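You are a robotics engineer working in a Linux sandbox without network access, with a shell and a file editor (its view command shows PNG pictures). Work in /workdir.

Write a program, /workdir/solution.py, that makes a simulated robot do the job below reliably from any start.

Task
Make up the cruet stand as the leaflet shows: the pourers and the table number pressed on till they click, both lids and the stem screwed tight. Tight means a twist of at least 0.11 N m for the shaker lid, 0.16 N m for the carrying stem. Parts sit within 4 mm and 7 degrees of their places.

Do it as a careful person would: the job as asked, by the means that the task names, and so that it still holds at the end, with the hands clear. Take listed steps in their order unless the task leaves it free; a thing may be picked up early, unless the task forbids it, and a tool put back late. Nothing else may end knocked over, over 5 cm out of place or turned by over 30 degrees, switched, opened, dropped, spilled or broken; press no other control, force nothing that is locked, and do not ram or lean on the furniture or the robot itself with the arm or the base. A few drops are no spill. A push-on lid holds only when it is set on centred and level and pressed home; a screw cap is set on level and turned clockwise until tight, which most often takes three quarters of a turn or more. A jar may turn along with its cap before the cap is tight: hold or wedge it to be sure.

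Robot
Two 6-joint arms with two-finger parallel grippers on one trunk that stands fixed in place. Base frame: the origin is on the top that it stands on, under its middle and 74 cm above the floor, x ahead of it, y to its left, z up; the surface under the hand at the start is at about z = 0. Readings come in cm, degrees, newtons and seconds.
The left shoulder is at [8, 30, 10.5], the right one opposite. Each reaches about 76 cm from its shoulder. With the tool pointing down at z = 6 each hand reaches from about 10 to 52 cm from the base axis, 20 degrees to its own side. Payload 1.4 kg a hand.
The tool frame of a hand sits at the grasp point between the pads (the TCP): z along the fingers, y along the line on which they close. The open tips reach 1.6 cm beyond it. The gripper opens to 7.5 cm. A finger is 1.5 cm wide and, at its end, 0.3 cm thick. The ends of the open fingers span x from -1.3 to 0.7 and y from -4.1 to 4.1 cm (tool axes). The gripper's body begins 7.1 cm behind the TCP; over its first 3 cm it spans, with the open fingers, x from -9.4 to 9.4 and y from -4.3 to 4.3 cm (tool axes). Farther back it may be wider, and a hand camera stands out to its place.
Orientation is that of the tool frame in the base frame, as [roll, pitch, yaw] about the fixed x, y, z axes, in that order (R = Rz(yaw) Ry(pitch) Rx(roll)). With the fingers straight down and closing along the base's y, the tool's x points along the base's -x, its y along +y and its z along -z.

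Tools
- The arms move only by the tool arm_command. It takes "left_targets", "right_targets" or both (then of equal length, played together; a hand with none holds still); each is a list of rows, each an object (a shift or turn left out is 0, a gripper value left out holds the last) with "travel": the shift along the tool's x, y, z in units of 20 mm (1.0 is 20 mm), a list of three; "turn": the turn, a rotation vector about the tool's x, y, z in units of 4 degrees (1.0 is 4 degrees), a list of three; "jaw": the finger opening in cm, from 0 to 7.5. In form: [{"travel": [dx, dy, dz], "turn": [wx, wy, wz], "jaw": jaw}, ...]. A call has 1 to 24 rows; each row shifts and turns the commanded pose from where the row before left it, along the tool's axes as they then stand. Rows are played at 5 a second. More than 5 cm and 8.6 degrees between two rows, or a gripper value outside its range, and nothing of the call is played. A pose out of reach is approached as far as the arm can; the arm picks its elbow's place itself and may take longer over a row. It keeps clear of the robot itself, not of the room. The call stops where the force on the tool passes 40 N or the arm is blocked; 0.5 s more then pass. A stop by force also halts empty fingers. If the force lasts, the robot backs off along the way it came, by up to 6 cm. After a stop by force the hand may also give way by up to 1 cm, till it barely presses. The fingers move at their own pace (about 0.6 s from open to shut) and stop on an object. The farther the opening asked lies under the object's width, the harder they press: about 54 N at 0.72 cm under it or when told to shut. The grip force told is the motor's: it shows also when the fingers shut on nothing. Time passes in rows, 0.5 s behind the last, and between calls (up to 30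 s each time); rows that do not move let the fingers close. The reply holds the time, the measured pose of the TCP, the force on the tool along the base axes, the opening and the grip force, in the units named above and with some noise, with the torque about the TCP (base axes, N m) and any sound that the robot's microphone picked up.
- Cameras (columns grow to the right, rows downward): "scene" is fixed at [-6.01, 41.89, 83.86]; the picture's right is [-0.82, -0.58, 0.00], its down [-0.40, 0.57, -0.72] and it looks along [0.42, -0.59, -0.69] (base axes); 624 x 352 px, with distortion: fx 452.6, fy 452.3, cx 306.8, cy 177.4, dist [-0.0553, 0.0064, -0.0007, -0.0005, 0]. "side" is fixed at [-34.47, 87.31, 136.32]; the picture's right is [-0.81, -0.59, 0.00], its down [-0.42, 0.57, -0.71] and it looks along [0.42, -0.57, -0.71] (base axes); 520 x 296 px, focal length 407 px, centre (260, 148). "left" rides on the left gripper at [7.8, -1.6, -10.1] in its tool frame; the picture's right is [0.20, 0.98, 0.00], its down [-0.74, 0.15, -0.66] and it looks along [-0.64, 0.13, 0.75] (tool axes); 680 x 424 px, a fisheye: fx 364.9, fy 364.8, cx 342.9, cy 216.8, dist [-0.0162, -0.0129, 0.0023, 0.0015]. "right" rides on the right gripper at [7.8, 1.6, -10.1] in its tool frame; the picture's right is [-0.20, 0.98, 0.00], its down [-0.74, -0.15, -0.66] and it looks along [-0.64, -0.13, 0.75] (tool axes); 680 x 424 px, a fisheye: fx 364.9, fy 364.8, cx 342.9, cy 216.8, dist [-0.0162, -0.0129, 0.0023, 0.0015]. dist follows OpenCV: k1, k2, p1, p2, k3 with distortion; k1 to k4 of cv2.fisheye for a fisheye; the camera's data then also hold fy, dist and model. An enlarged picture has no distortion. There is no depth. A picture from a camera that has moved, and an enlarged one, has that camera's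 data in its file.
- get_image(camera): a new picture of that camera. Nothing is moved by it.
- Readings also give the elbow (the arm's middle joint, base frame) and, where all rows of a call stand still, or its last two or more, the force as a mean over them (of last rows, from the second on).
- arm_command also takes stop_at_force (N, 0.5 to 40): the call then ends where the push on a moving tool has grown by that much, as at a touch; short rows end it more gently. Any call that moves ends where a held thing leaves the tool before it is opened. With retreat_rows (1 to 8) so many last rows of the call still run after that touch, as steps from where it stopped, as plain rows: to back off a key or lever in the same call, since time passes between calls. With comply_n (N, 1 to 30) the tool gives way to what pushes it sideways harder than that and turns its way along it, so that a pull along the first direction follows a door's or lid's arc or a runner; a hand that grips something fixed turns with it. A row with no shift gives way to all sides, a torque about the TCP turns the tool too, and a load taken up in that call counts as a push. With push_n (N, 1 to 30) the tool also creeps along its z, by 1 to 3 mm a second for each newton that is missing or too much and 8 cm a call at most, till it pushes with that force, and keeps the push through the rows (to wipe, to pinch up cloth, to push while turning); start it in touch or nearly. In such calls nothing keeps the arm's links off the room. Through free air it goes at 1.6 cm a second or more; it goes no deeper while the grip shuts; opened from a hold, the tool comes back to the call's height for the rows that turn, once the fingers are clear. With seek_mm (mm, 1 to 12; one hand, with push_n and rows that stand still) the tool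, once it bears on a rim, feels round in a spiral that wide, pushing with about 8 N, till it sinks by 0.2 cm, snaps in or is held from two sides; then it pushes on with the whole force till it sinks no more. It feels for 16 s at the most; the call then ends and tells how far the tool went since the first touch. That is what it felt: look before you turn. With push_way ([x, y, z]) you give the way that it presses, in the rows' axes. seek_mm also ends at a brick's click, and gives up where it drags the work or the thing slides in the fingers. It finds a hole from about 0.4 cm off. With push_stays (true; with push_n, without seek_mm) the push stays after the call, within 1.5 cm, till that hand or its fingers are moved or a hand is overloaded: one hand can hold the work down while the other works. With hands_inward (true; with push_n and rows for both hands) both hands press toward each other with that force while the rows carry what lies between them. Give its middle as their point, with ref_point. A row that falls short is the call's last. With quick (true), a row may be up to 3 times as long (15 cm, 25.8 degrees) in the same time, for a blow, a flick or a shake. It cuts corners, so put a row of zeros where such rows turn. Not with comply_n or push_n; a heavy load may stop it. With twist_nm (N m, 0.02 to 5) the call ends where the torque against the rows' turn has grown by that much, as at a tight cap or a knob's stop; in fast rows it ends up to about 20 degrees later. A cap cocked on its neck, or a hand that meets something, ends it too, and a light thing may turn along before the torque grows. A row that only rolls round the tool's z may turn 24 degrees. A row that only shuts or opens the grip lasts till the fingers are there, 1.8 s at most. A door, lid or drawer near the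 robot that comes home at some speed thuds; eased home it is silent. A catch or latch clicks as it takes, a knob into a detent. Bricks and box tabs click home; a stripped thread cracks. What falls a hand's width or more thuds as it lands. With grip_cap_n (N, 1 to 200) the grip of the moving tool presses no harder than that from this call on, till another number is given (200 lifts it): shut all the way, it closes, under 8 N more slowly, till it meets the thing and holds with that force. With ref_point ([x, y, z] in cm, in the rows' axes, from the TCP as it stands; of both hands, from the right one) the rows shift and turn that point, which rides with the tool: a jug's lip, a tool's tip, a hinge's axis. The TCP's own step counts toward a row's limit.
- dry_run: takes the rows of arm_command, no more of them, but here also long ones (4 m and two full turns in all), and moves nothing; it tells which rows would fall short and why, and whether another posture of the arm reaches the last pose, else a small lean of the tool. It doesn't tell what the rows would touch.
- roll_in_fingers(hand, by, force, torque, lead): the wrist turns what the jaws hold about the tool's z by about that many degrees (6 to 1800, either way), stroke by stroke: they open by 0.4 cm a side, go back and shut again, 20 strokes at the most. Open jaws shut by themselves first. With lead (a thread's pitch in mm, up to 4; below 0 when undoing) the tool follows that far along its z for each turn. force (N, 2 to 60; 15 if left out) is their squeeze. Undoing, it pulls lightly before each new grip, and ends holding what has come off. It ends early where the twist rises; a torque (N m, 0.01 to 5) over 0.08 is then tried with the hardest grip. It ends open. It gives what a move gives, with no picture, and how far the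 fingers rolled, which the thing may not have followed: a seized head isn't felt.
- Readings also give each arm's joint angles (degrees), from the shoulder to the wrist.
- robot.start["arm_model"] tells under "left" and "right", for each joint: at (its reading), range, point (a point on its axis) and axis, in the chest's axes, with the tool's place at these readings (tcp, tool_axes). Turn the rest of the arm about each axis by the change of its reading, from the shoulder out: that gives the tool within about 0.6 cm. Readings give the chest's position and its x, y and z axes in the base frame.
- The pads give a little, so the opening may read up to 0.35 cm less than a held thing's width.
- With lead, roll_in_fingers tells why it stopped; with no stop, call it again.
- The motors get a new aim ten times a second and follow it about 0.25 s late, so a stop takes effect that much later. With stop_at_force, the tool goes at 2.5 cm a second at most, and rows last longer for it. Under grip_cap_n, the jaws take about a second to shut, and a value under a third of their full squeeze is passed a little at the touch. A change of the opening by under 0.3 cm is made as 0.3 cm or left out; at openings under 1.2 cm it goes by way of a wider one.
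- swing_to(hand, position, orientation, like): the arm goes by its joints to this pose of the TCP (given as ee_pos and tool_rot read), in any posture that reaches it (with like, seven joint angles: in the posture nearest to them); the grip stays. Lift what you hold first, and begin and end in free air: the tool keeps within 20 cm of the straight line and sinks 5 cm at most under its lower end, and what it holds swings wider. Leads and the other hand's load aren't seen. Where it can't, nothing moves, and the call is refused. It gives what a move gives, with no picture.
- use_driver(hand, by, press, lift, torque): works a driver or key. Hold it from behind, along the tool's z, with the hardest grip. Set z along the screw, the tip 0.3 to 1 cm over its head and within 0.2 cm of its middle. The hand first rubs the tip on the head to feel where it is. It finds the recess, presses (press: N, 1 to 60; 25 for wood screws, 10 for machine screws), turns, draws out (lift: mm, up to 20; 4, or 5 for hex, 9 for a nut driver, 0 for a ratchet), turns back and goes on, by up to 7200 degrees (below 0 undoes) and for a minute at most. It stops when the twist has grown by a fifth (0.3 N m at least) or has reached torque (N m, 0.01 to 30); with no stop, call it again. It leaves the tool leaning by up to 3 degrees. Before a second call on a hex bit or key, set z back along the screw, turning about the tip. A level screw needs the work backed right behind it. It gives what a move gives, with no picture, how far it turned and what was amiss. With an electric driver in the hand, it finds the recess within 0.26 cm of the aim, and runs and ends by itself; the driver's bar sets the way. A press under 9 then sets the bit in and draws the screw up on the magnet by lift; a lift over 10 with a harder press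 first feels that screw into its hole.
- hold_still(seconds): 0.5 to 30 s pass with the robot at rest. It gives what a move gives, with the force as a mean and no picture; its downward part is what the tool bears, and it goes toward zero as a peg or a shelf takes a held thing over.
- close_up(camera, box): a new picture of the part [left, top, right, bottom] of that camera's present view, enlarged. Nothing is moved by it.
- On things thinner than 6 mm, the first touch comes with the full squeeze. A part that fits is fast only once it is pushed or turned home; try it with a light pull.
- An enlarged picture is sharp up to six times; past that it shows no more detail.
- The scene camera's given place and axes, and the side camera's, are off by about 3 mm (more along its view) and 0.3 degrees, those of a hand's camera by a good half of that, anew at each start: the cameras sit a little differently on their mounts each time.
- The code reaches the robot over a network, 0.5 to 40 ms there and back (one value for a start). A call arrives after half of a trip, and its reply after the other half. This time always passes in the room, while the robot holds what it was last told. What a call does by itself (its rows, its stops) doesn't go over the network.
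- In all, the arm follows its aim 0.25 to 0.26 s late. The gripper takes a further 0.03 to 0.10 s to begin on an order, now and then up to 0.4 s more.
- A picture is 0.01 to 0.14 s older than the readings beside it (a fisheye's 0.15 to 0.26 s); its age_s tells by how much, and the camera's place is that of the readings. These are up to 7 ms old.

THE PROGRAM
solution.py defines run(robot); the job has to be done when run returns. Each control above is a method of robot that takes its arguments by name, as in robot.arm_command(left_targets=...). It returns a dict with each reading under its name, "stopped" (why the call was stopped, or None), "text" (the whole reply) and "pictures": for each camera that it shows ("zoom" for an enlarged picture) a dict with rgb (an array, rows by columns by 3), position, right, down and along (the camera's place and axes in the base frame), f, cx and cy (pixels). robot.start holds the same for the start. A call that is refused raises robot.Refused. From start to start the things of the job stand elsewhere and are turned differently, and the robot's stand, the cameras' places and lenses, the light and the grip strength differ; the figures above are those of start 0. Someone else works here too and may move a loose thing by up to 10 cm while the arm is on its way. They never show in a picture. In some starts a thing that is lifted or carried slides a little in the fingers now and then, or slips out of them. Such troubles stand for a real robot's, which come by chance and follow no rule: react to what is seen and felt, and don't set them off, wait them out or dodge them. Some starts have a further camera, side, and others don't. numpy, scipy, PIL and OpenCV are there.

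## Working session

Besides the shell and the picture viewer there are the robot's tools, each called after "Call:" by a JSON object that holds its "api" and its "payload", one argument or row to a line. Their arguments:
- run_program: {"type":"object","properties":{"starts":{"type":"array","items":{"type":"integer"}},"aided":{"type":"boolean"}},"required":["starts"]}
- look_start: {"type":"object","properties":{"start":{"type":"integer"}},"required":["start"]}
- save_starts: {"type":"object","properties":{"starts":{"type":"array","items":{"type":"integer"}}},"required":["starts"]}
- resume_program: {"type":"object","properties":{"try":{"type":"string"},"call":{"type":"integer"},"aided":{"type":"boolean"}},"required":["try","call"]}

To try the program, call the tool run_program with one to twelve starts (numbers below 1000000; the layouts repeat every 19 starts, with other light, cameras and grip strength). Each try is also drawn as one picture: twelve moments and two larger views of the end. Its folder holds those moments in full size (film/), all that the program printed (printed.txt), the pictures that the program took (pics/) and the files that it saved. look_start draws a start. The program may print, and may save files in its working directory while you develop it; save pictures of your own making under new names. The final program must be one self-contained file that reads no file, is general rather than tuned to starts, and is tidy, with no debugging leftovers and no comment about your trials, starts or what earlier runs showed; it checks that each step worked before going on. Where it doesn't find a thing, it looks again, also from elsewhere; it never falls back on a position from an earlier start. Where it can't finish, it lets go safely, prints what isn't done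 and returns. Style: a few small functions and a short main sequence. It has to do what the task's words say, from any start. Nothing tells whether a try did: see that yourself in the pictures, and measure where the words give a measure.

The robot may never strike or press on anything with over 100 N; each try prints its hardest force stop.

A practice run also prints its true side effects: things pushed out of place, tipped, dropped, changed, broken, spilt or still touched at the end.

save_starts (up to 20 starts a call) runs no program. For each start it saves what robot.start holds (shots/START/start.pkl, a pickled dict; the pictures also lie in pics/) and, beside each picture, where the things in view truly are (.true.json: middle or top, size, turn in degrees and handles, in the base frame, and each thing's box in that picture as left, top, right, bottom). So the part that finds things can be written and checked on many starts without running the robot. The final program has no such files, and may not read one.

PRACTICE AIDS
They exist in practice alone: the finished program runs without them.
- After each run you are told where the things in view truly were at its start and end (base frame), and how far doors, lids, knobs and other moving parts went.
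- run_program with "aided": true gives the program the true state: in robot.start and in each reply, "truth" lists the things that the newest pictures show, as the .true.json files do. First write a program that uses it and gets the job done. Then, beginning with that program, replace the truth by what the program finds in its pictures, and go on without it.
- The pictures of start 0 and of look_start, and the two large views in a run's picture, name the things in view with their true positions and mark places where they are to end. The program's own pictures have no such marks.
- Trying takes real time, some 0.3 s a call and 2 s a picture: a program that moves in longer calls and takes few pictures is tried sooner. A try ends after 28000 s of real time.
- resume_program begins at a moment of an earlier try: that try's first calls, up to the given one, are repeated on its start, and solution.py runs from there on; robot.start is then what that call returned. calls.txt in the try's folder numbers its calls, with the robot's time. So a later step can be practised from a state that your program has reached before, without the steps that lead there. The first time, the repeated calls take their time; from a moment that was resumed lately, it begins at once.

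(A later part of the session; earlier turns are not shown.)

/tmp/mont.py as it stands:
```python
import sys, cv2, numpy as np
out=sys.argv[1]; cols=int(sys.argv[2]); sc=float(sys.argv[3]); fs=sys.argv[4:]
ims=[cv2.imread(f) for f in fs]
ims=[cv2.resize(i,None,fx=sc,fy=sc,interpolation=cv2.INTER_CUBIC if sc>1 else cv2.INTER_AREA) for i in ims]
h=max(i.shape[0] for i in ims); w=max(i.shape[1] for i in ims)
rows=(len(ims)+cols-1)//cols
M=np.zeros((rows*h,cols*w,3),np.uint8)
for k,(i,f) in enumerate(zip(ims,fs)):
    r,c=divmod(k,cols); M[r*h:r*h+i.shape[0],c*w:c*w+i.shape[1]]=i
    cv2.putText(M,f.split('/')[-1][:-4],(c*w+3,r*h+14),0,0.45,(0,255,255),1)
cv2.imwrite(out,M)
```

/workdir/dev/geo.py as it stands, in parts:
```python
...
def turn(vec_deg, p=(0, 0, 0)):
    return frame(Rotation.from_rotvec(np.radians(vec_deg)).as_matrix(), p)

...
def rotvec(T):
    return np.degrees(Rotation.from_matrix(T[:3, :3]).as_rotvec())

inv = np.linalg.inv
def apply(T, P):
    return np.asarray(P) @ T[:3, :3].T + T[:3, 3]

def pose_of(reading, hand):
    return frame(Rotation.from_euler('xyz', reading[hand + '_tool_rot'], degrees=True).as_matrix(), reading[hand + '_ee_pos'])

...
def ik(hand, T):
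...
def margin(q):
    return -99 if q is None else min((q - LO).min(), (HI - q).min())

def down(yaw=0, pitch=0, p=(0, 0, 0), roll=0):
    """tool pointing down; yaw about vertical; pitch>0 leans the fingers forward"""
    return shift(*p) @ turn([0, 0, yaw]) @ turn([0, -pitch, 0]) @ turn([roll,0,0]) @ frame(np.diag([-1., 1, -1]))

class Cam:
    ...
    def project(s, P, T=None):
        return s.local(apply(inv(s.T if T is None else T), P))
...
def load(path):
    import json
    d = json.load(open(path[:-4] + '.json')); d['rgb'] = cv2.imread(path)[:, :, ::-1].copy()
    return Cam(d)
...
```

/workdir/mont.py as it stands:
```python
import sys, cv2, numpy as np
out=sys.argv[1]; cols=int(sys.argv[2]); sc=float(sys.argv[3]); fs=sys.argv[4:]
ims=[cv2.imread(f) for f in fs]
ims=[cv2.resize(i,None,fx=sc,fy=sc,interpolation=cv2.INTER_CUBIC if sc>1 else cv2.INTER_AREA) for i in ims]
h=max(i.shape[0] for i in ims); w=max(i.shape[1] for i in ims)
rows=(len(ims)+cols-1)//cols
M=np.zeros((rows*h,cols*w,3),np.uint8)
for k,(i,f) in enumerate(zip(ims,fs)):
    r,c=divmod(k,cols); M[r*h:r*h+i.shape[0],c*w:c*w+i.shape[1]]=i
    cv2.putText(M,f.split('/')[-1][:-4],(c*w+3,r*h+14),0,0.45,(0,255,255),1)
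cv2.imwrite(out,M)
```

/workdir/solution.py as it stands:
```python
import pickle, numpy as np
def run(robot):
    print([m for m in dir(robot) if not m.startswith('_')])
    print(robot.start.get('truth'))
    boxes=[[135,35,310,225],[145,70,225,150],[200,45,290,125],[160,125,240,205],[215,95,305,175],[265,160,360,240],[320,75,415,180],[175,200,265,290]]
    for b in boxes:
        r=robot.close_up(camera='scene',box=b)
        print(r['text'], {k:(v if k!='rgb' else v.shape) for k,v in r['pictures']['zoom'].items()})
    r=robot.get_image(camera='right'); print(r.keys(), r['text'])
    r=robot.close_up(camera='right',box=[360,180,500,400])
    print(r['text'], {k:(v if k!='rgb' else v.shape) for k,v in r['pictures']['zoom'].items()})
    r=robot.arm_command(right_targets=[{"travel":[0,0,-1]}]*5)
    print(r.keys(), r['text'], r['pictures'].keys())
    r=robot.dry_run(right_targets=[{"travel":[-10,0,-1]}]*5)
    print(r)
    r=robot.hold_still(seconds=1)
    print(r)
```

```bash
cd /workdir/dev; cat > exp_common.py <<'E'
import pickle
LOG=[]
class Arm:
    def __init__(s, robot, hand):
        s.r=robot; s.h=hand; s.cmd=pose_of(robot.start,hand); s.last=robot.start
    def rows(s, T, step=3.0, deg=7.0):
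        D=inv(s.cmd)@T; n=max(1,int(np.ceil(max(np.linalg.norm(D[:3,3])/step, np.linalg.norm(rotvec(D))/deg))))
        rows=[]; A=s.cmd
        for k in range(1,n+1):
            B=s.cmd@turn(rotvec(D)*k/n, D[:3,3]*k/n); d=inv(A)@B; A=B
            rows.append({'travel':(d[:3,3]/2).tolist(),'turn':(rotvec(d)/4).tolist()})
        return rows
    def go(s, T, jaw=None, step=3.0, deg=7.0, **kw):
        rows=s.rows(T,step,deg)
        if jaw is not None: rows[0]['jaw']=jaw
        for k in range(0,len(rows),24):
            s.last=s.r.arm_command(**{s.h+'_targets':rows[k:k+24]},**kw)
        s.cmd=T; s.report(); return s.last
    def call(s, rows, **kw):
        s.last=s.r.arm_command(**{s.h+'_targets':rows},**kw); s.report(); return s.last
    def report(s):
        r=s.last; M=pose_of(r,s.h)
        extra={k:v for k,v in r.items() if not k.startswith(('left_','right_','chest')) and k not in('text','truth','pictures','time') and v is not None and 'joints allow' not in k}
        print('t',r['time'],s.h[0],'pos',M[:3,3],'dpos',M[:3,3]-s.cmd[:3,3],'drot',rotvec(M@inv(s.cmd)),'F',r[s.h+'_force'],'M',r[s.h+'_moment'],'jaw',r[s.h+'_grip_width'],r[s.h+'_grasp_force'],extra)
    def pic(s, tag=''):
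        p=s.r.get_image(camera=s.h)
        LOG.append(dict(tag=tag,hand=s.h,cmd=s.cmd,read={k:v for k,v in s.last.items() if k not in('pictures','arm_model')},pic=p['pictures'][s.h],truth=p.get('truth')))
        return Cam(p['pictures'][s.h])
def zoom(robot, cam, P, half, tag=''):
    c=Cam(robot.start['pictures'][cam]); uv=c.project(np.array(P,float)); w=half*c.f[0]/np.linalg.norm(c.T[:3,3]-P)
    p=robot.close_up(camera=cam,box=[int(uv[0]-w),int(uv[1]-w),int(uv[0]+w),int(uv[1]+w)])
    LOG.append(dict(tag=tag,hand=cam,pic=p['pictures']['zoom'],truth=p.get('truth')))
def save(name='log.pkl'):
    pickle.dump(LOG,open(name,'wb'))
E
cat > e1.py <<'E'
def run(robot):
    R=Arm(robot,'right')
    R.go(down(0,15,(24,-40,16)))
    rng=np.random.default_rng(1)
    n=0
    while n<36:
        p=np.array([rng.uniform(32,44),rng.uniform(-30,-14),rng.uniform(9,17)])
        T=down(rng.uniform(-60,80),rng.uniform(0,45) if n%2 else 0,p,rng.uniform(-20,20) if n%3==0 else 0)
        if n%4==3: T=R.cmd@turn(rng.normal(0,1,3),rng.normal(0,.4,3))
        if min(margin(ik('right',R.cmd@turn(rotvec(inv(R.cmd)@T)*k,(inv(R.cmd)@T)[:3,3]*k))) for k in (.25,.5,.75,1))<4: continue
        R.go(T); R.pic(); n+=1
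        if n<7: zoom(robot,'scene',apply(T,[-2,0,-7]),12,'grip')
    save()
E
cat geo.py exp_common.py e1.py > ../solution.py
```

```text
(no output)
```

Call:
{"api": "run_program", "payload": {
  "starts": [6,8],
  "aided": true
}}

```text
start 6: the program ran to its end; ended at 67 s after 79 calls; force stops 0; side effects: none; picture: runs/004_start6/film.png
truly, at the start (base frame, cm): cruet stand base middle [38.0, -22.5, 1.3], turned -90.0 degrees; small oil cruet middle [47.0, 10.0, 5.7], turned -90.0 degrees; small vinegar cruet middle [47.0, -1.0, 5.7], turned -90.0 degrees; glazed salt shaker middle [37.5, -43.0, 3.4], turned -90.0 degrees; glazed pepper shaker middle [37.5, -51.0, 3.4], turned -90.0 degrees; toothpick holder middle [28.0, 4.5, 3.7], turned -90.0 degrees; cruet pourer middle [37.0, 10.0, 3.3], turned -90.0 degrees; cruet pourer middle [37.0, -1.0, 3.3], turned -90.0 degrees; shaker lid middle [28.5, -43.0, 1.4], turned -90.0 degrees; shaker lid middle [28.5, -51.0, 1.4], turned -90.0 degrees; carrying stem middle [47.0, -56.0, 7.6], turned -90.0 degrees; table number middle [49.0, -41.0, 1.3], turned -166.0 degrees; cruet tray middle [38.0, -50.0, 1.1], turned -90.0 degrees; cruet tray middle [38.0, 5.0, 0.9], turned -90.0 degrees; salad spinner basket middle [35.0, -100.5, 16.9], turned to -0.0 degrees (shut 0.0, open 360.0); salad spinner middle [35.9, -100.5, 18.7], turned -90.0 degrees
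truly, at the end (base frame, cm): cruet stand base middle [38.0, -22.5, 1.3], turned -90.0 degrees; small oil cruet middle [47.0, 10.0, 5.7], turned -90.0 degrees; small vinegar cruet middle [47.0, -1.0, 5.7], turned -90.0 degrees; glazed salt shaker middle [37.5, -43.0, 3.4], turned -90.0 degrees; glazed pepper shaker middle [37.5, -51.0, 3.4], turned -90.0 degrees; toothpick holder middle [28.0, 4.5, 3.7], turned -90.0 degrees; cruet pourer middle [37.0, 10.0, 3.3], turned -90.0 degrees; cruet pourer middle [37.0, -1.0, 3.3], turned -90.0 degrees; shaker lid middle [28.5, -43.0, 1.4], turned -90.0 degrees; shaker lid middle [28.5, -51.0, 1.4], turned -90.0 degrees; carrying stem middle [47.0, -56.0, 7.6], turned -90.0 degrees; table number middle [49.0, -41.0, 1.3], turned -166.0 degrees; cruet tray middle [38.0, -50.0, 1.1], turned -90.0 degrees; cruet tray middle [38.0, 5.0, 0.9], turned -90.0 degrees; leaflet middle [64.5, -22.5, 13.3], turned -90.0 degrees
truly, parts that move: salad spinner basket turns from 0 (shut) to 360 (open) degrees: -0 at the start, -0 to -0 on the way, -0 at the end
[ 0.3  -0.06  0.12] F [-5.5, -2.8, -2.4] M [0.09, -0.04, 0.01] jaw 7.5 0.1 {}
t 39.2 r pos [ 39.87 -22.14  10.12] dpos [-0.1   0.05  0.04] drot [ 0.19  0.12 -0.16] F [-1.9, -1.5, -0.9] M [0.03, -0.03, -0.01] jaw 7.5 0.1 {}
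t 40.4 r pos [ 33.44 -18.21  10.51] dpos [-0.05  0.05  0.01] drot [-0.5   0.04 -0.15] F [3.5, 1.1, 1.0] M [-0.08, 0.05, -0.01] jaw 7.5 0.1 {}
t 43.6 r pos [ 34.76 -16.51  12.  ] dpos [-0.02  0.03 -0.12] drot [-0.2  -0.26 -0.42] F [-1.8, -0.4, -2.8] M [0.0, -0.06, 0.04] jaw 7.5 0.0 {}
t 45.2 r pos [ 38.05 -24.95  12.27] dpos [-0.21  0.11  0.11] drot [ 0.19 -0.06  0.27] F [-5.7, -1.7, -3.1] M [0.09, -0.04, 0.05] jaw 7.5 0.1 {}
t 46.0 r pos [ 38.72 -25.2   11.91] dpos [-0.15  0.13  0.08] drot [ 0.27 -0.17 -0.06] F [0.2, 0.5, 0.4] M [0.02, 0.05, -0.02] jaw 7.5 0.1 {}
t 49.5 r pos [ 35.41 -18.05  12.47] dpos [-0.02 -0.02 -0.07] drot [-0.09  0.05  0.1 ] F [1.9, -0.5, 0.8] M [-0.01, 0.03, 0.06] jaw 7.5 0.1 {}
t 51.3 r pos [ 32.1  -25.06  16.88] dpos [-0.1   0.08 -0.11] drot [ 0.13  0.5  -0.36] F [2.2, 3.2, 2.9] M [-0.05, 0.06, -0.04] jaw 7.5 0.0 {}
t 53.1 r pos [ 41.09 -29.71  12.76] dpos [-0.04 -0.13  0.19] drot [-0.25 -0.37 -0.16] F [-6.7, 0.6, -3.7] M [0.01, -0.09, 0.0] jaw 7.5 0.1 {}
t 53.9 r pos [ 41.11 -30.08  12.85] dpos [-0.01 -0.03  0.1 ] drot [-0.38 -0.21 -0.32] F [3.6, 0.2, 1.7] M [-0.03, 0.03, -0.09] jaw 7.5 0.0 {}
t 55.8 r pos [ 40.53 -25.59   9.94] dpos [-0.08 -0.01 -0.13] drot [-0.04  0.22  0.06] F [3.4, -1.1, 1.8] M [0.02, 0.04, 0.04] jaw 7.5 0.0 {}
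t 58.6 r pos [ 34.06 -26.79  13.33] dpos [-0.04  0.14  0.03] drot [-0.3   0.06 -0.32] F [2.7, -0.2, 2.7] M [0.04, 0.06, -0.01] jaw 7.5 0.0 {}
t 61.2 r pos [ 32.08 -28.1   11.86] dpos [-0.19  0.01 -0.02] drot [-0.21 -0.22 -0.  ] F [-3.5, 1.3, -1.7] M [-0.06, -0.06, 0.02] jaw 7.5 0.0 {}
t 62.0 r pos [ 32.33 -28.08  11.95] dpos [-0.13  0.05 -0.08] drot [-0.05  0.49 -0.08] F [1.3, 1.0, -0.7] M [0.01, 0.02, 0.01] jaw 7.5 0.1 {}
t 63.2 r pos [ 36.39 -29.72   9.6 ] dpos [-0.24 -0.04 -0.05] drot [ 0.38 -0.34 -0.5 ] F [-4.0, -0.5, -1.8] M [0.04, -0.05, -0.02] jaw 7.5 0.2 {}
t 64.5 r pos [ 37.08 -22.78  15.71] dpos [ 0.1  -0.19 -0.37] drot [-0.44  0.09 -0.74] F [-3.6, -0.2, -1.7] M [-0.07, 0.01, -0.03] jaw 7.5 0.1 {}
t 65.7 r pos [ 35.89 -27.64  12.35] dpos [-0.16  0.25  0.26] drot [ 0.29 -0.07 -0.09] F [3.0, 0.9, 2.2] M [0.0, 0.0, -0.03] jaw 7.5 0.1 {}
t 66.5 r pos [ 35.62 -27.75  12.6 ] dpos [-0.09  0.08 -0.21] drot [ 0.38  0.31 -0.23] F [0.3, -0.4, -0.3] M [0.02, 0.0, -0.03] jaw 7.5 0.0 {}

start 8: the program ran to its end; ended at 65 s after 79 calls; force stops 0; side effects: none; picture: runs/004_start8/film.png
truly, at the start (base frame, cm): cruet stand base middle [38.0, -22.5, 1.3], turned -90.0 degrees; small oil cruet middle [47.0, 10.0, 5.7], turned -90.0 degrees; small vinegar cruet middle [47.0, -1.0, 5.7], turned -90.0 degrees; glazed salt shaker middle [37.9, -41.1, 3.4], turned -23.0 degrees; glazed pepper shaker middle [37.5, -51.0, 3.4], turned -90.0 degrees; toothpick holder middle [28.0, 4.5, 3.7], turned -90.0 degrees; cruet pourer middle [37.0, 10.0, 3.3], turned -90.0 degrees; cruet pourer middle [37.0, -1.0, 3.3], turned -90.0 degrees; shaker lid middle [28.5, -43.0, 1.4], turned -90.0 degrees; shaker lid middle [28.5, -51.0, 1.4], turned -90.0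 degrees; carrying stem middle [47.0, -56.0, 7.6], turned -90.0 degrees; table number middle [51.4, -39.2, 1.6], turned 66.0 degrees; cruet tray middle [38.0, -50.0, 1.1], turned -90.0 degrees; cruet tray middle [38.0, 5.0, 0.9], turned -90.0 degrees; spray arm tray middle [30.0, 20.5, -24.4], turned -90.0 degrees; burger press plunger middle [6.0, -97.0, 30.2], slid to -0.0 (shut 0.0, open 8.5)
truly, at the end (base frame, cm): cruet stand base middle [38.0, -22.5, 1.3], turned -90.0 degrees; small oil cruet middle [47.0, 10.0, 5.7], turned -90.0 degrees; small vinegar cruet middle [47.0, -1.0, 5.7], turned -90.0 degrees; glazed salt shaker middle [37.9, -41.1, 3.4], turned -23.0 degrees; glazed pepper shaker middle [37.5, -51.0, 3.4], turned -90.0 degrees; toothpick holder middle [28.0, 4.5, 3.7], turned -90.0 degrees; cruet pourer middle [37.0, 10.0, 3.3], turned -90.0 degrees; cruet pourer middle [37.0, -1.0, 3.3], turned -90.0 degrees; shaker lid middle [28.5, -43.0, 1.4], turned -90.0 degrees; shaker lid middle [28.5, -51.0, 1.4], turned -90.0 degrees; carrying stem middle [47.0, -56.0, 7.6], turned -90.0 degrees; table number middle [51.4, -39.2, 1.6], turned 66.0 degrees; cruet tray middle [38.0, -50.0, 1.1], turned -90.0 degrees; cruet tray middle [38.0, 5.0, 0.9], turned -90.0 degrees; leaflet middle [64.5, -22.5, 13.3], turned -90.0 degrees; spray arm tray middle [30.0, 20.5, -24.4], turned -90.0 degrees
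truly, parts that move: burger press plunger slides from 0 (shut) to 85 (open) mm: -0 at the start, -0 to -0 on the way, -0 at the end
0.08] F [-6.3, -2.2, -2.7] M [0.06, -0.02, 0.0] jaw 7.49 0.1 {}
t 38.3 r pos [ 39.97 -22.17  10.13] dpos [0.   0.02 0.05] drot [ 0.45 -0.24 -0.36] F [-1.8, -1.1, 0.0] M [0.03, -0.03, 0.02] jaw 7.49 0.1 {}
t 39.4 r pos [ 33.55 -18.37  10.4 ] dpos [ 0.06 -0.11 -0.1 ] drot [-0.18  0.22 -0.05] F [5.0, 1.3, 1.9] M [-0.03, 0.04, 0.03] jaw 7.49 0.0 {}
t 42.5 r pos [ 34.85 -16.6   12.05] dpos [ 0.07 -0.06 -0.07] drot [ 0.01 -0.22 -0.47] F [-2.8, 0.3, -1.2] M [-0.04, -0.03, -0.06] jaw 7.49 0.1 {}
t 44.2 r pos [ 38.1  -24.97  12.45] dpos [-0.16  0.09  0.29] drot [0.32 0.   0.17] F [-4.9, -0.8, -3.4] M [0.05, -0.03, 0.05] jaw 7.49 0.1 {}
t 45.0 r pos [ 38.73 -25.32  12.08] dpos [-0.14  0.01  0.25] drot [ 0.36  0.12 -0.26] F [-1.0, 0.5, 0.1] M [-0.02, -0.03, -0.02] jaw 7.49 0.2 {}
t 48.5 r pos [ 35.59 -18.12  12.65] dpos [ 0.16 -0.09  0.11] drot [-0.21  0.24 -0.1 ] F [-2.3, -0.5, -0.8] M [-0.02, 0.05, 0.02] jaw 7.49 0.0 {}
t 50.3 r pos [ 32.26 -25.18  16.99] dpos [ 0.06 -0.04 -0.  ] drot [ 0.31  0.31 -0.58] F [1.5, 0.5, 1.9] M [0.05, 0.08, 0.01] jaw 7.49 0.0 {}
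t 52.2 r pos [ 41.24 -29.61  12.65] dpos [ 0.11 -0.03  0.08] drot [-0.21 -0.07 -0.16] F [-6.0, 0.1, -2.6] M [-0.04, -0.06, -0.04] jaw 7.49 0.0 {}
t 52.9 r pos [ 41.25 -30.12  12.66] dpos [ 0.13 -0.07 -0.09] drot [-0.45  0.   -0.32] F [-1.1, 0.5, -0.7] M [0.02, 0.0, -0.02] jaw 7.49 0.1 {}
t 54.9 r pos [ 40.51 -25.61   9.93] dpos [-0.1  -0.03 -0.14] drot [ 0.18  0.26 -0.24] F [-0.5, 0.5, -1.1] M [0.04, 0.01, 0.05] jaw 7.49 0.1 {}
t 57.7 r pos [ 34.1  -27.    13.26] dpos [ 0.   -0.07 -0.04] drot [-0.16  0.27 -0.68] F [3.6, 1.2, 2.0] M [-0.07, 0.04, -0.01] jaw 7.49 0.1 {}
t 60.2 r pos [ 32.34 -28.2   11.91] dpos [ 0.07 -0.09  0.03] drot [-0.35 -0.36  0.1 ] F [-1.4, 1.2, 0.1] M [-0.05, -0.02, 0.02] jaw 7.49 0.0 {}
t 61.0 r pos [ 32.49 -28.14  11.92] dpos [ 0.03 -0.01 -0.11] drot [ 0.09  0.48 -0.18] F [-3.1, 0.5, -1.1] M [0.05, -0.03, 0.01] jaw 7.49 0.1 {}
t 62.1 r pos [ 36.61 -29.7    9.52] dpos [-0.02 -0.02 -0.13] drot [ 0.35 -0.2  -0.6 ] F [-4.4, 0.8, -1.7] M [0.03, -0.09, -0.02] jaw 7.49 0.0 {}
t 63.5 r pos [ 37.02 -22.75  15.9 ] dpos [ 0.04 -0.16 -0.18] drot [-0.15  0.01 -0.43] F [0.2, -1.2, -0.7] M [-0.02, 0.01, -0.03] jaw 7.49 0.1 {}
t 64.6 r pos [ 36.1  -27.65  12.5 ] dpos [0.05 0.24 0.41] drot [ 0.25 -0.26 -0.19] F [0.9, 0.8, 0.5] M [0.02, 0.08, -0.02] jaw 7.49 0.1 {}
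t 65.3 r pos [ 35.79 -27.78  12.81] dpos [0.08 0.05 0.  ] drot [ 0.36  0.21 -0.23] F [-2.7, -0.9, -1.4] M [0.0, -0.06, -0.01] jaw 7.49 0.0 {}
```

```bash
cd /workdir; ls runs runs/*start6; cat runs/*start6/printed.txt | cut -c1-200
```

```text
runs:
002_start1
003_start0
004_start6
004_start8

runs/004_start6:
calls.txt
film
film.png
log.pkl
pics
printed.txt
solution.py
t 2.2 r pos [ 24.04 -40.03  15.8 ] dpos [ 0.04 -0.03 -0.2 ] drot [0.29 0.2  0.08] F [1.4, -1.2, 1.6] M [-0.02, 0.04, 0.01] jaw 7.5 0.0 {}
t 4.9 r pos [ 38.08 -14.72  10.12] dpos [-0.06  0.07 -0.03] drot [ 0.46 -0.22 -0.21] F [-3.5, -3.6, -1.9] M [0.02, -0.03, -0.07] jaw 7.5 0.1 {}
t 7.3 r pos [ 37.02 -16.83  11.92] dpos [-0.06 -0.07 -0.35] drot [-0.33  0.05  0.15] F [-3.0, -1.4, -2.3] M [-0.04, -0.06, 0.02] jaw 7.5 0.1 {}
t 8.9 r pos [ 40.98 -21.26  11.73] dpos [-0.06  0.13  0.09] drot [-0.05 -0.22  0.12] F [-5.0, -1.3, -1.8] M [0.02, -0.08, -0.05] jaw 7.5 0.0 {}
t 9.7 r pos [ 41.65 -22.35  12.45] dpos [0.03 0.04 0.06] drot [-0.01 -0.51  0.11] F [-4.4, -1.0, -1.8] M [0.0, -0.05, -0.02] jaw 7.5 0.1 {}
t 11.2 r pos [ 38.63 -25.58  10.23] dpos [ 0.14 -0.01 -0.06] drot [0.05 0.19 0.01] F [2.7, 0.9, 1.4] M [-0.04, 0.04, -0.04] jaw 7.5 0.0 {}
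t 13.0 r pos [ 38.06 -28.12  13.92] dpos [-0.13  0.03 -0.07] drot [-0.17  0.39  0.36] F [-3.5, 0.6, -1.8] M [-0.05, 0.0, 0.01] jaw 7.5 0.0 {}
t 15.8 r pos [ 39.64 -16.52  13.96] dpos [-0.06 -0.16  0.22] drot [ 0.16 -0.4   0.29] F [2.1, 0.3, 0.0] M [0.05, -0.06, 0.05] jaw 7.5 0.0 {}
t 16.6 r pos [ 39.53 -16.33  13.82] dpos [0.15 0.01 0.47] drot [ 0.4  -0.85 -0.18] F [-0.4, -0.8, 0.4] M [0.01, 0.01, -0.01] jaw 7.5 0.1 {}
t 19.2 r pos [ 35.25 -29.71  14.15] dpos [-0.04  0.18 -0.02] drot [ 0.3   0.26 -0.19] F [5.6, -0.2, 2.8] M [0.05, -0.02, -0.01] jaw 7.5 0.2 {}
t 20.9 r pos [ 42.11 -25.58  10.61] dpos [ 0.08 -0.09 -0.11] drot [-0.38  0.27  0.05] F [2.2, -0.5, 0.0] M [-0.03, 0.04, -0.02] jaw 7.5 0.0 {}
t 23.1 r pos [ 38.93 -29.7   14.4 ] dpos [-0.14 -0.09  0.01] drot [ 0.43 -0.28 -0.07] F [-3.1, -0.8, -1.1] M [0.03, -0.04, -0.03] jaw 7.5 0.1 {}
t 23.9 r pos [ 39.26 -30.    14.49] dpos [ 0.05 -0.05  0.1 ] drot [-0.07 -0.23  0.12] F [-2.5, 0.1, -1.0] M [-0.02, -0.03, 0.02] jaw 7.5 0.0 {}
t 25.7 r pos [ 35.2  -23.34   9.85] dpos [ 0.05 -0.08  0.  ] drot [ 0.55  0.41 -0.04] F [2.7, 0.4, 0.7] M [0.02, 0.02, 0.05] jaw 7.5 0.1 {}
t 27.7 r pos [ 40.47 -19.49  12.36] dpos [-0.23  0.05 -0.09] drot [-0.26  0.45 -0.38] F [-0.8, 0.2, -1.1] M [-0.03, -0.06, -0.07] jaw 7.5 0.0 {}
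t 31.6 r pos [ 43.88 -25.95  11.12] dpos [-0.07  0.16  0.07] drot [ 0.45 -0.53  0.25] F [-6.6, 0.7, -2.2] M [-0.01, -0.05, 0.05] jaw 7.5 0.0 {}
t 32.4 r pos [ 43.28 -26.02  11.79] dpos [ 0.19  0.02 -0.25] drot [0.36 0.09 0.12] F [2.2, -0.1, -0.4] M [0.03, -0.05, 0.01] jaw 7.5 0.0 {}
t 33.7 r pos [ 37.28 -24.13   9.78] dpos [-0.1  -0.01 -0.1 ] drot [-0.1   0.41 -0.45] F [1.9, 0.2, -0.9] M [-0.04, 0.02, -0.06] jaw 7.5 0.1 {}
t 36.5 r pos [ 35.44 -24.93  11.65] dpos [0.03 0.04 0.15] drot [-0.01  0.24 -0.17] F [1.9, 1.5, -0.1] M [-0.03, -0.01, -0.08] jaw 7.5 0.0 {}
t 38.5 r pos [ 40.15 -22.04   9.71] dpos [-0.13 -0.05  0.09] drot [ 0.3  -0.06  0.12] F [-5.5, -2.8, -2.4] M [0.09, -0.04, 0.01] jaw 7.5 0.1 {}
t 39.2 r pos [ 39.87 -22.14  10.12] dpos [-0.1   0.05  0.04] drot [ 0.19  0.12 -0.16] F [-1.9, -1.5, -0.9] M [0.03, -0.03, -0.01] jaw 7.5 0.1 {}
t 40.4 r pos [ 33.44 -18.21  10.51] dpos [-0.05  0.05  0.01] drot [-0.5   0.04 -0.15] F [3.5, 1.1, 1.0] M [-0.08, 0.05, -0.01] jaw 7.5 0.1 {}
t 43.6 r pos [ 34.76 -16.51  12.  ] dpos [-0.02  0.03 -0.12] drot [-0.2  -0.26 -0.42] F [-1.8, -0.4, -2.8] M [0.0, -0.06, 0.04] jaw 7.5 0.0 {}
t 45.2 r pos [ 38.05 -24.95  12.27] dpos [-0.21  0.11  0.11] drot [ 0.19 -0.06  0.27] F [-5.7, -1.7, -3.1] M [0.09, -0.04, 0.05] jaw 7.5 0.1 {}
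t 46.0 r pos [ 38.72 -25.2   11.91] dpos [-0.15  0.13  0.08] drot [ 0.27 -0.17 -0.06] F [0.2, 0.5, 0.4] M [0.02, 0.05, -0.02] jaw 7.5 0.1 {}
t 49.5 r pos [ 35.41 -18.05  12.47] dpos [-0.02 -0.02 -0.07] drot [-0.09  0.05  0.1 ] F [1.9, -0.5, 0.8] M [-0.01, 0.03, 0.06] jaw 7.5 0.1 {}
t 51.3 r pos [ 32.1  -25.06  16.88] dpos [-0.1   0.08 -0.11] drot [ 0.13  0.5  -0.36] F [2.2, 3.2, 2.9] M [-0.05, 0.06, -0.04] jaw 7.5 0.0 {}
t 53.1 r pos [ 41.09 -29.71  12.76] dpos [-0.04 -0.13  0.19] drot [-0.25 -0.37 -0.16] F [-6.7, 0.6, -3.7] M [0.01, -0.09, 0.0] jaw 7.5 0.1 {}
t 53.9 r pos [ 41.11 -30.08  12.85] dpos [-0.01 -0.03  0.1 ] drot [-0.38 -0.21 -0.32] F [3.6, 0.2, 1.7] M [-0.03, 0.03, -0.09] jaw 7.5 0.0 {}
t 55.8 r pos [ 40.53 -25.59   9.94] dpos [-0.08 -0.01 -0.13] drot [-0.04  0.22  0.06] F [3.4, -1.1, 1.8] M [0.02, 0.04, 0.04] jaw 7.5 0.0 {}
t 58.6 r pos [ 34.06 -26.79  13.33] dpos [-0.04  0.14  0.03] drot [-0.3   0.06 -0.32] F [2.7, -0.2, 2.7] M [0.04, 0.06, -0.01] jaw 7.5 0.0 {}
t 61.2 r pos [ 32.08 -28.1   11.86] dpos [-0.19  0.01 -0.02] drot [-0.21 -0.22 -0.  ] F [-3.5, 1.3, -1.7] M [-0.06, -0.06, 0.02] jaw 7.5 0.0 {}
t 62.0 r pos [ 32.33 -28.08  11.95] dpos [-0.13  0.05 -0.08] drot [-0.05  0.49 -0.08] F [1.3, 1.0, -0.7] M [0.01, 0.02, 0.01] jaw 7.5 0.1 {}
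t 63.2 r pos [ 36.39 -29.72   9.6 ] dpos [-0.24 -0.04 -0.05] drot [ 0.38 -0.34 -0.5 ] F [-4.0, -0.5, -1.8] M [0.04, -0.05, -0.02] jaw 7.5 0.2 {}
t 64.5 r pos [ 37.08 -22.78  15.71] dpos [ 0.1  -0.19 -0.37] drot [-0.44  0.09 -0.74] F [-3.6, -0.2, -1.7] M [-0.07, 0.01, -0.03] jaw 7.5 0.1 {}
t 65.7 r pos [ 35.89 -27.64  12.35] dpos [-0.16  0.25  0.26] drot [ 0.29 -0.07 -0.09] F [3.0, 0.9, 2.2] M [0.0, 0.0, -0.03] jaw 7.5 0.1 {}
t 66.5 r pos [ 35.62 -27.75  12.6 ] dpos [-0.09  0.08 -0.21] drot [ 0.38  0.31 -0.23] F [0.3, -0.4, -0.3] M [0.02, 0.0, -0.03] jaw 7.5 0.0 {}
```

```bash
cd /workdir/runs/004_start6/pics; python3 /tmp/mont.py /tmp/m.png 3 1 $(ls *zoom.png); python3 /tmp/mont.py /tmp/m2.png 3 0.9 $(ls *right.png | sed -n '2,10p')
```

```text
(no output)
```

View /tmp/m.png

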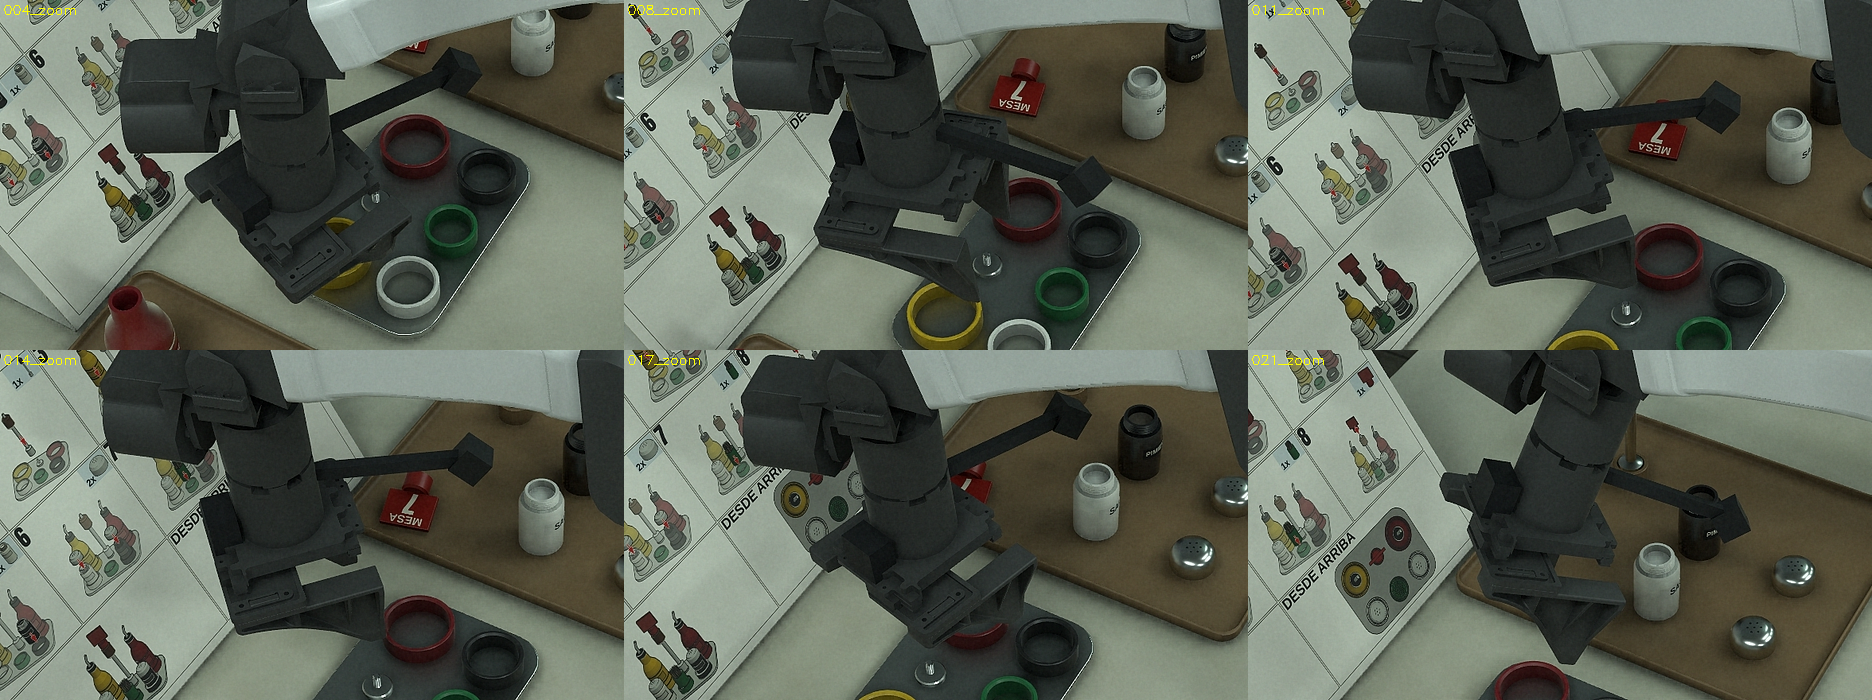

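View /tmp/m2.png

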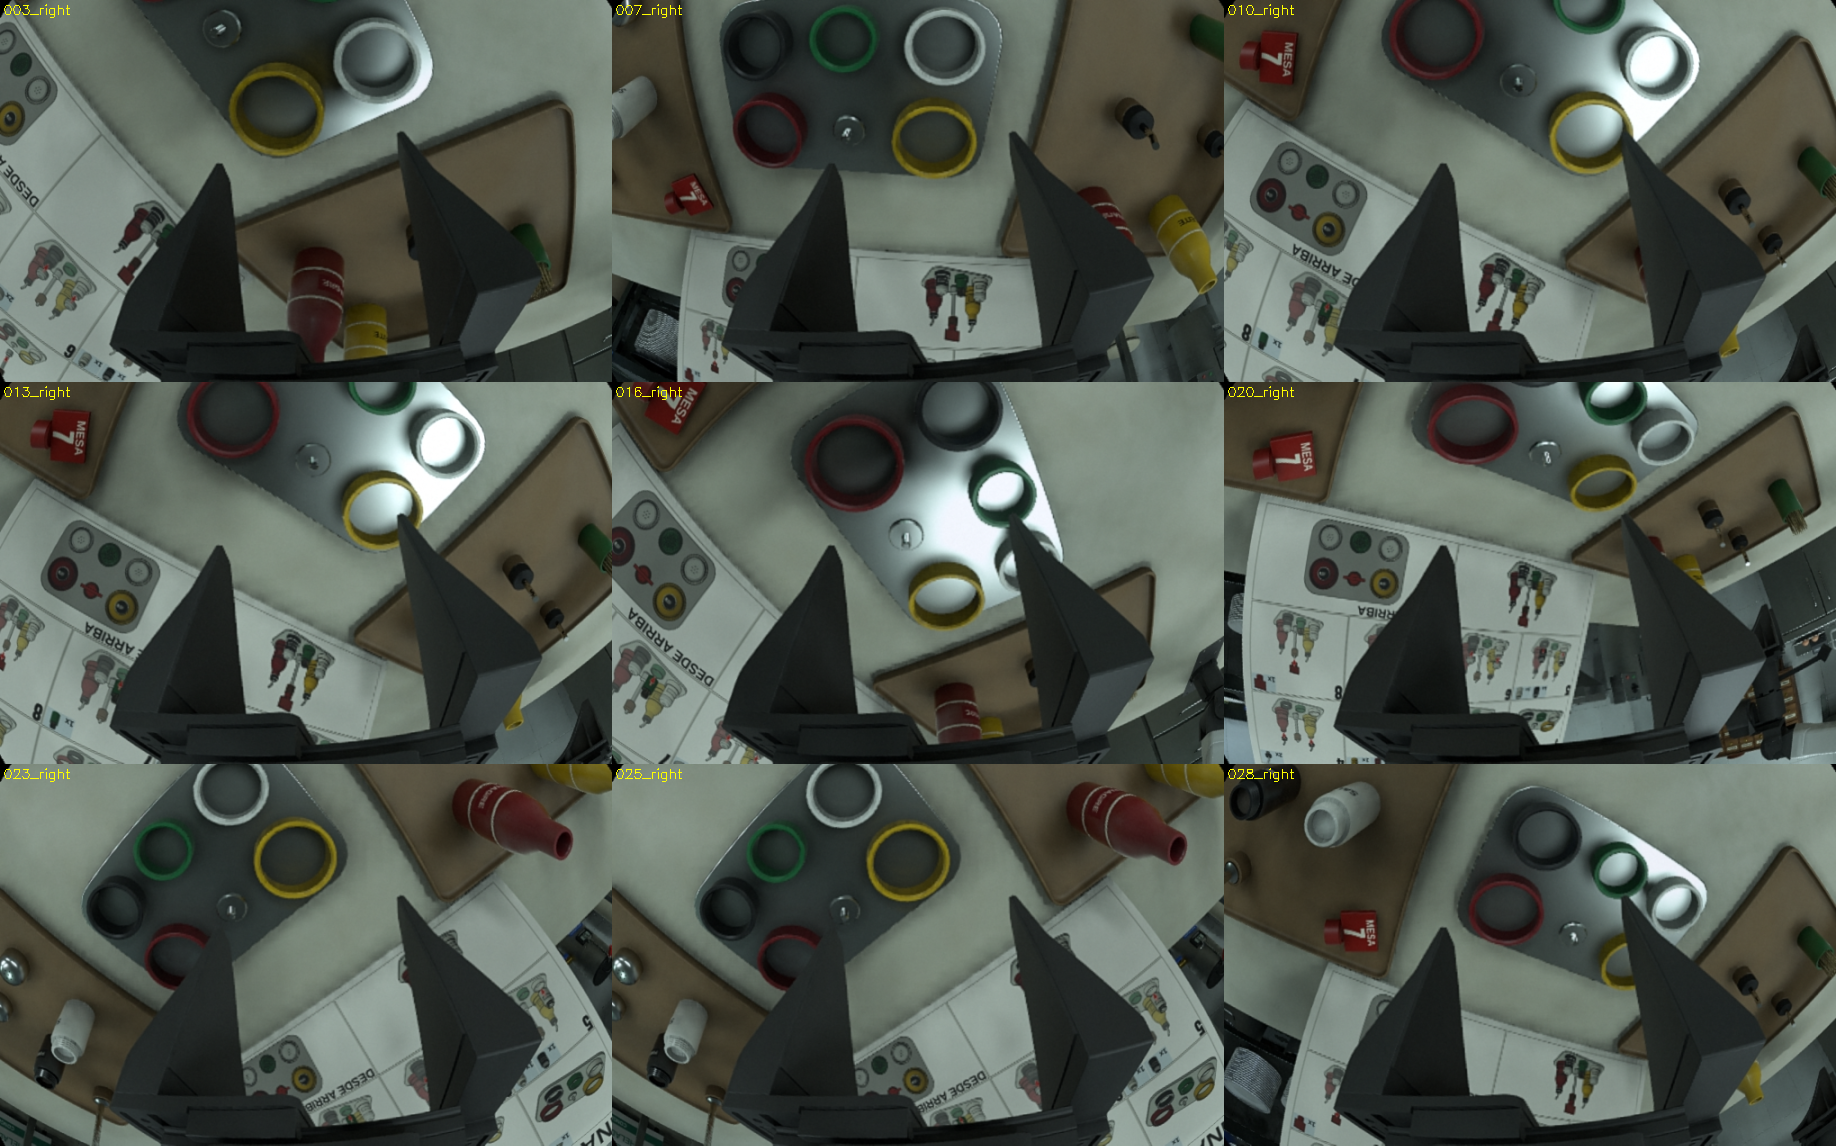

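```bash
cd /workdir/dev; python3 - <<'E'
s=open('exp_common.py').read()
s=s.replace("import pickle\n","import pickle, builtins\ndef print(*a):\n    with open('log.txt','a') as f: builtins.print(*a,file=f)\n",1)
open('exp_common.py','w').write(s)
E
cat > e2.py <<'E'
def run(robot):
    for t in robot.start['truth']:
        if 'size' in t and 'tray' not in t['name'] and t['name'] not in ('leaflet','salad spinner'):
            zoom(robot,'scene',t['centre'],7 if 'base' not in t['name'] else 8,t)
    save()
E
cat geo.py exp_common.py e2.py > ../solution.py
```

```text
(no output)
```

Call:
{"api": "run_program", "payload": {
  "starts": [6,11,12],
  "aided": true
}}

```text
start 6: the program ran to its end; ended at 0 s after 12 calls; force stops 0; side effects: none; picture: runs/005_start6/film.png
truly, at the start (base frame, cm): cruet stand base middle [38.0, -22.5, 1.3], turned -90.0 degrees; small oil cruet middle [47.0, 10.0, 5.7], turned -90.0 degrees; small vinegar cruet middle [47.0, -1.0, 5.7], turned -90.0 degrees; glazed salt shaker middle [37.5, -43.0, 3.4], turned -90.0 degrees; glazed pepper shaker middle [37.5, -51.0, 3.4], turned -90.0 degrees; toothpick holder middle [28.0, 4.5, 3.7], turned -90.0 degrees; cruet pourer middle [37.0, 10.0, 3.3], turned -90.0 degrees; cruet pourer middle [37.0, -1.0, 3.3], turned -90.0 degrees; shaker lid middle [28.5, -43.0, 1.4], turned -90.0 degrees; shaker lid middle [28.5, -51.0, 1.4], turned -90.0 degrees; carrying stem middle [47.0, -56.0, 7.6], turned -90.0 degrees; table number middle [49.0, -41.0, 1.3], turned -166.0 degrees; cruet tray middle [38.0, -50.0, 1.1], turned -90.0 degrees; cruet tray middle [38.0, 5.0, 0.9], turned -90.0 degrees; salad spinner basket middle [35.0, -100.5, 16.9], turned to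 -0.0 degrees (shut 0.0, open 360.0); salad spinner middle [35.9, -100.5, 18.7], turned -90.0 degrees
truly, at the end (base frame, cm): cruet stand base middle [38.0, -22.5, 1.3], turned -90.0 degrees; small oil cruet middle [47.0, 10.0, 5.7], turned -90.0 degrees; small vinegar cruet middle [47.0, -1.0, 5.7], turned -90.0 degrees; glazed salt shaker middle [37.5, -43.0, 3.4], turned -90.0 degrees; glazed pepper shaker middle [37.5, -51.0, 3.4], turned -90.0 degrees; toothpick holder middle [28.0, 4.5, 3.7], turned -90.0 degrees; cruet pourer middle [37.0, 10.0, 3.3], turned -90.0 degrees; cruet pourer middle [37.0, -1.0, 3.3], turned -90.0 degrees; shaker lid middle [28.5, -43.0, 1.4], turned -90.0 degrees; shaker lid middle [28.5, -51.0, 1.4], turned -90.0 degrees; carrying stem middle [47.0, -56.0, 7.6], turned -90.0 degrees; table number middle [49.0, -41.0, 1.3], turned -166.0 degrees; cruet tray middle [38.0, -50.0, 1.1], turned -90.0 degrees; cruet tray middle [38.0, 5.0, 0.9], turned -90.0 degrees; salad spinner basket middle [35.0, -100.5, 16.9], turned to -0.0 degrees (shut 0.0, open 360.0); salad spinner middle [35.9, -100.5, 18.7], turned -90.0 degrees
truly, parts that move: salad spinner basket turns from 0 (shut) to 360 (open) degrees: -0 at the start, -0 to -0 on the way, -0 at the end

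start 11: the program ran to its end; ended at 0 s after 12 calls; force stops 0; side effects: none; picture: runs/005_start11/film.png
truly, at the start (base frame, cm): cruet stand base middle [38.0, -22.5, 1.3], turned -90.0 degrees; small oil cruet middle [47.0, 10.0, 5.7], turned -90.0 degrees; small vinegar cruet middle [47.0, -1.0, 5.7], turned -90.0 degrees; glazed salt shaker middle [37.7, -44.1, 3.4], turned -32.0 degrees; glazed pepper shaker middle [37.3, -50.9, 3.4], turned -90.0 degrees; toothpick holder middle [28.0, 4.5, 3.7], turned -90.0 degrees; cruet pourer middle [37.0, 10.0, 3.3], turned -90.0 degrees; cruet pourer middle [49.7, -13.0, 1.3], turned -60.0 degrees; shaker lid middle [28.3, -43.0, 1.4], turned -90.0 degrees; shaker lid middle [28.3, -51.0, 1.4], turned -90.0 degrees; carrying stem middle [46.8, -55.9, 7.6], turned -90.0 degrees; table number middle [50.5, -24.0, 0.9], turned 154.0 degrees; cruet tray middle [37.8, -49.9, 1.1], turned -90.0 degrees; cruet tray middle [38.0, 5.0, 0.9], turned -90.0 degrees; burger press plunger middle [6.0, -97.0, 30.2], slid to -0.0 (shut 0.0, open 8.5); salad spinner basket middle [35.0, -100.5, 16.9], turned to -0.0 degrees (shut 0.0, open 360.0)
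truly, at the end (base frame, cm): cruet stand base middle [38.0, -22.5, 1.3], turned -90.0 degrees; small oil cruet middle [47.0, 10.0, 5.7], turned -90.0 degrees; small vinegar cruet middle [47.0, -1.0, 5.7], turned -90.0 degrees; glazed salt shaker middle [37.7, -44.1, 3.4], turned -32.0 degrees; glazed pepper shaker middle [37.3, -50.9, 3.4], turned -90.0 degrees; toothpick holder middle [28.0, 4.5, 3.7], turned -90.0 degrees; cruet pourer middle [37.0, 10.0, 3.3], turned -90.0 degrees; cruet pourer middle [49.7, -13.0, 1.3], turned -60.0 degrees; shaker lid middle [28.3, -43.0, 1.4], turned -90.0 degrees; shaker lid middle [28.3, -51.0, 1.4], turned -90.0 degrees; carrying stem middle [46.8, -55.9, 7.6], turned -90.0 degrees; table number middle [50.5, -24.0, 0.9], turned 154.0 degrees; cruet tray middle [37.8, -49.9, 1.1], turned -90.0 degrees; cruet tray middle [38.0, 5.0, 0.9], turned -90.0 degrees; burger press plunger middle [6.0, -97.0, 30.2], slid to -0.0 (shut 0.0, open 8.5); salad spinner basket middle [35.0, -100.5, 16.9], turned to -0.0 degrees (shut 0.0, open 360.0)
truly, parts that move: burger press plunger slides from 0 (shut) to 85 (open) mm: -0 at the start, -0 to -0 on the way, -0 at the end; salad spinner basket turns from 0 (shut) to 360 (open) degrees: -0 at the start, -0 to -0 on the way, -0 at the end

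start 12: the program ran to its end; ended at 0 s after 12 calls; force stops 0; side effects: none; picture: runs/005_start12/film.png
truly, at the start (base frame, cm): cruet stand base middle [38.0, -22.5, 1.3], turned -90.0 degrees; small oil cruet middle [45.4, 9.8, 5.7], turned -88.0 degrees; small vinegar cruet middle [47.6, -1.0, 5.7], turned -60.0 degrees; glazed salt shaker middle [38.1, -41.2, 3.4], turned -151.0 degrees; glazed pepper shaker middle [36.3, -53.1, 3.4], turned -85.0 degrees; toothpick holder middle [26.6, 3.6, 3.7], turned -88.0 degrees; cruet pourer middle [35.4, 9.4, 3.3], turned -88.0 degrees; cruet pourer middle [50.6, -11.0, 1.3], turned -120.0 degrees; shaker lid middle [26.6, -46.0, 1.4], turned -85.0 degrees; shaker lid middle [27.3, -53.9, 1.4], turned -85.0 degrees; carrying stem middle [46.2, -57.3, 7.6], turned -85.0 degrees; table number middle [47.4, -40.8, 1.3], turned 46.0 degrees; cruet tray middle [36.7, -52.1, 1.1], turned -85.0 degrees; cruet tray middle [36.5, 4.4, 0.9], turned -88.0 degrees; spray arm tray middle [30.0, 20.5, -24.4], turned -90.0 degrees; salad spinner basket middle [35.0, -100.5, 16.9], turned to -0.0 degrees (shut 0.0, open 360.0)
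truly, at the end (base frame, cm): cruet stand base middle [38.0, -22.5, 1.3], turned -90.0 degrees; small oil cruet middle [45.4, 9.8, 5.7], turned -88.0 degrees; small vinegar cruet middle [47.6, -1.0, 5.7], turned -60.0 degrees; glazed salt shaker middle [38.1, -41.2, 3.4], turned -151.0 degrees; glazed pepper shaker middle [36.3, -53.1, 3.4], turned -85.0 degrees; toothpick holder middle [26.6, 3.6, 3.7], turned -88.0 degrees; cruet pourer middle [35.4, 9.4, 3.3], turned -88.0 degrees; cruet pourer middle [50.6, -11.0, 1.3], turned -120.0 degrees; shaker lid middle [26.6, -46.0, 1.4], turned -85.0 degrees; shaker lid middle [27.3, -53.9, 1.4], turned -85.0 degrees; carrying stem middle [46.2, -57.3, 7.6], turned -85.0 degrees; table number middle [47.4, -40.8, 1.3], turned 46.0 degrees; cruet tray middle [36.7, -52.1, 1.1], turned -85.0 degrees; cruet tray middle [36.5, 4.4, 0.9], turned -88.0 degrees; spray arm tray middle [30.0, 20.5, -24.4], turned -90.0 degrees; salad spinner basket middle [35.0, -100.5, 16.9], turned to -0.0 degrees (shut 0.0, open 360.0)
truly, parts that move: salad spinner basket turns from 0 (shut) to 360 (open) degrees: -0 at the start, -0 to -0 on the way, -0 at the end
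```

```bash
cd /workdir/dev; cat > t.py <<'E'
from geo import *
import pickle,glob
tiles=[]
for st in (6,11,12):
    L=pickle.load(open(glob.glob(f'../runs/005_start{st}/log.pkl')[0],'rb'))
    for e in L:
        n=e['tag']['name']
        if st!=6 and not ('pourer' in n and e['tag']['tilt']>45 or 'number' in n or 'stem' in n or 'lid' in n and st==12): continue
        if 'base' in n: continue
        c=Cam(e['pic']); u=int(c.project(np.array(e['tag']['centre']))[0]); u=min(max(u,100),524)
        tiles.append(cv2.resize(c.rgb[:,u-100:u+100,::-1],None,fx=1.5,fy=1.5,interpolation=cv2.INTER_CUBIC))
while len(tiles)%6: tiles.append(tiles[0]*0)
cv2.imwrite('/tmp/m.png',np.vstack([np.hstack(tiles[i:i+6]) for i in range(0,18,6)]))
E
python3 t.py
```

```text
(no output)
```

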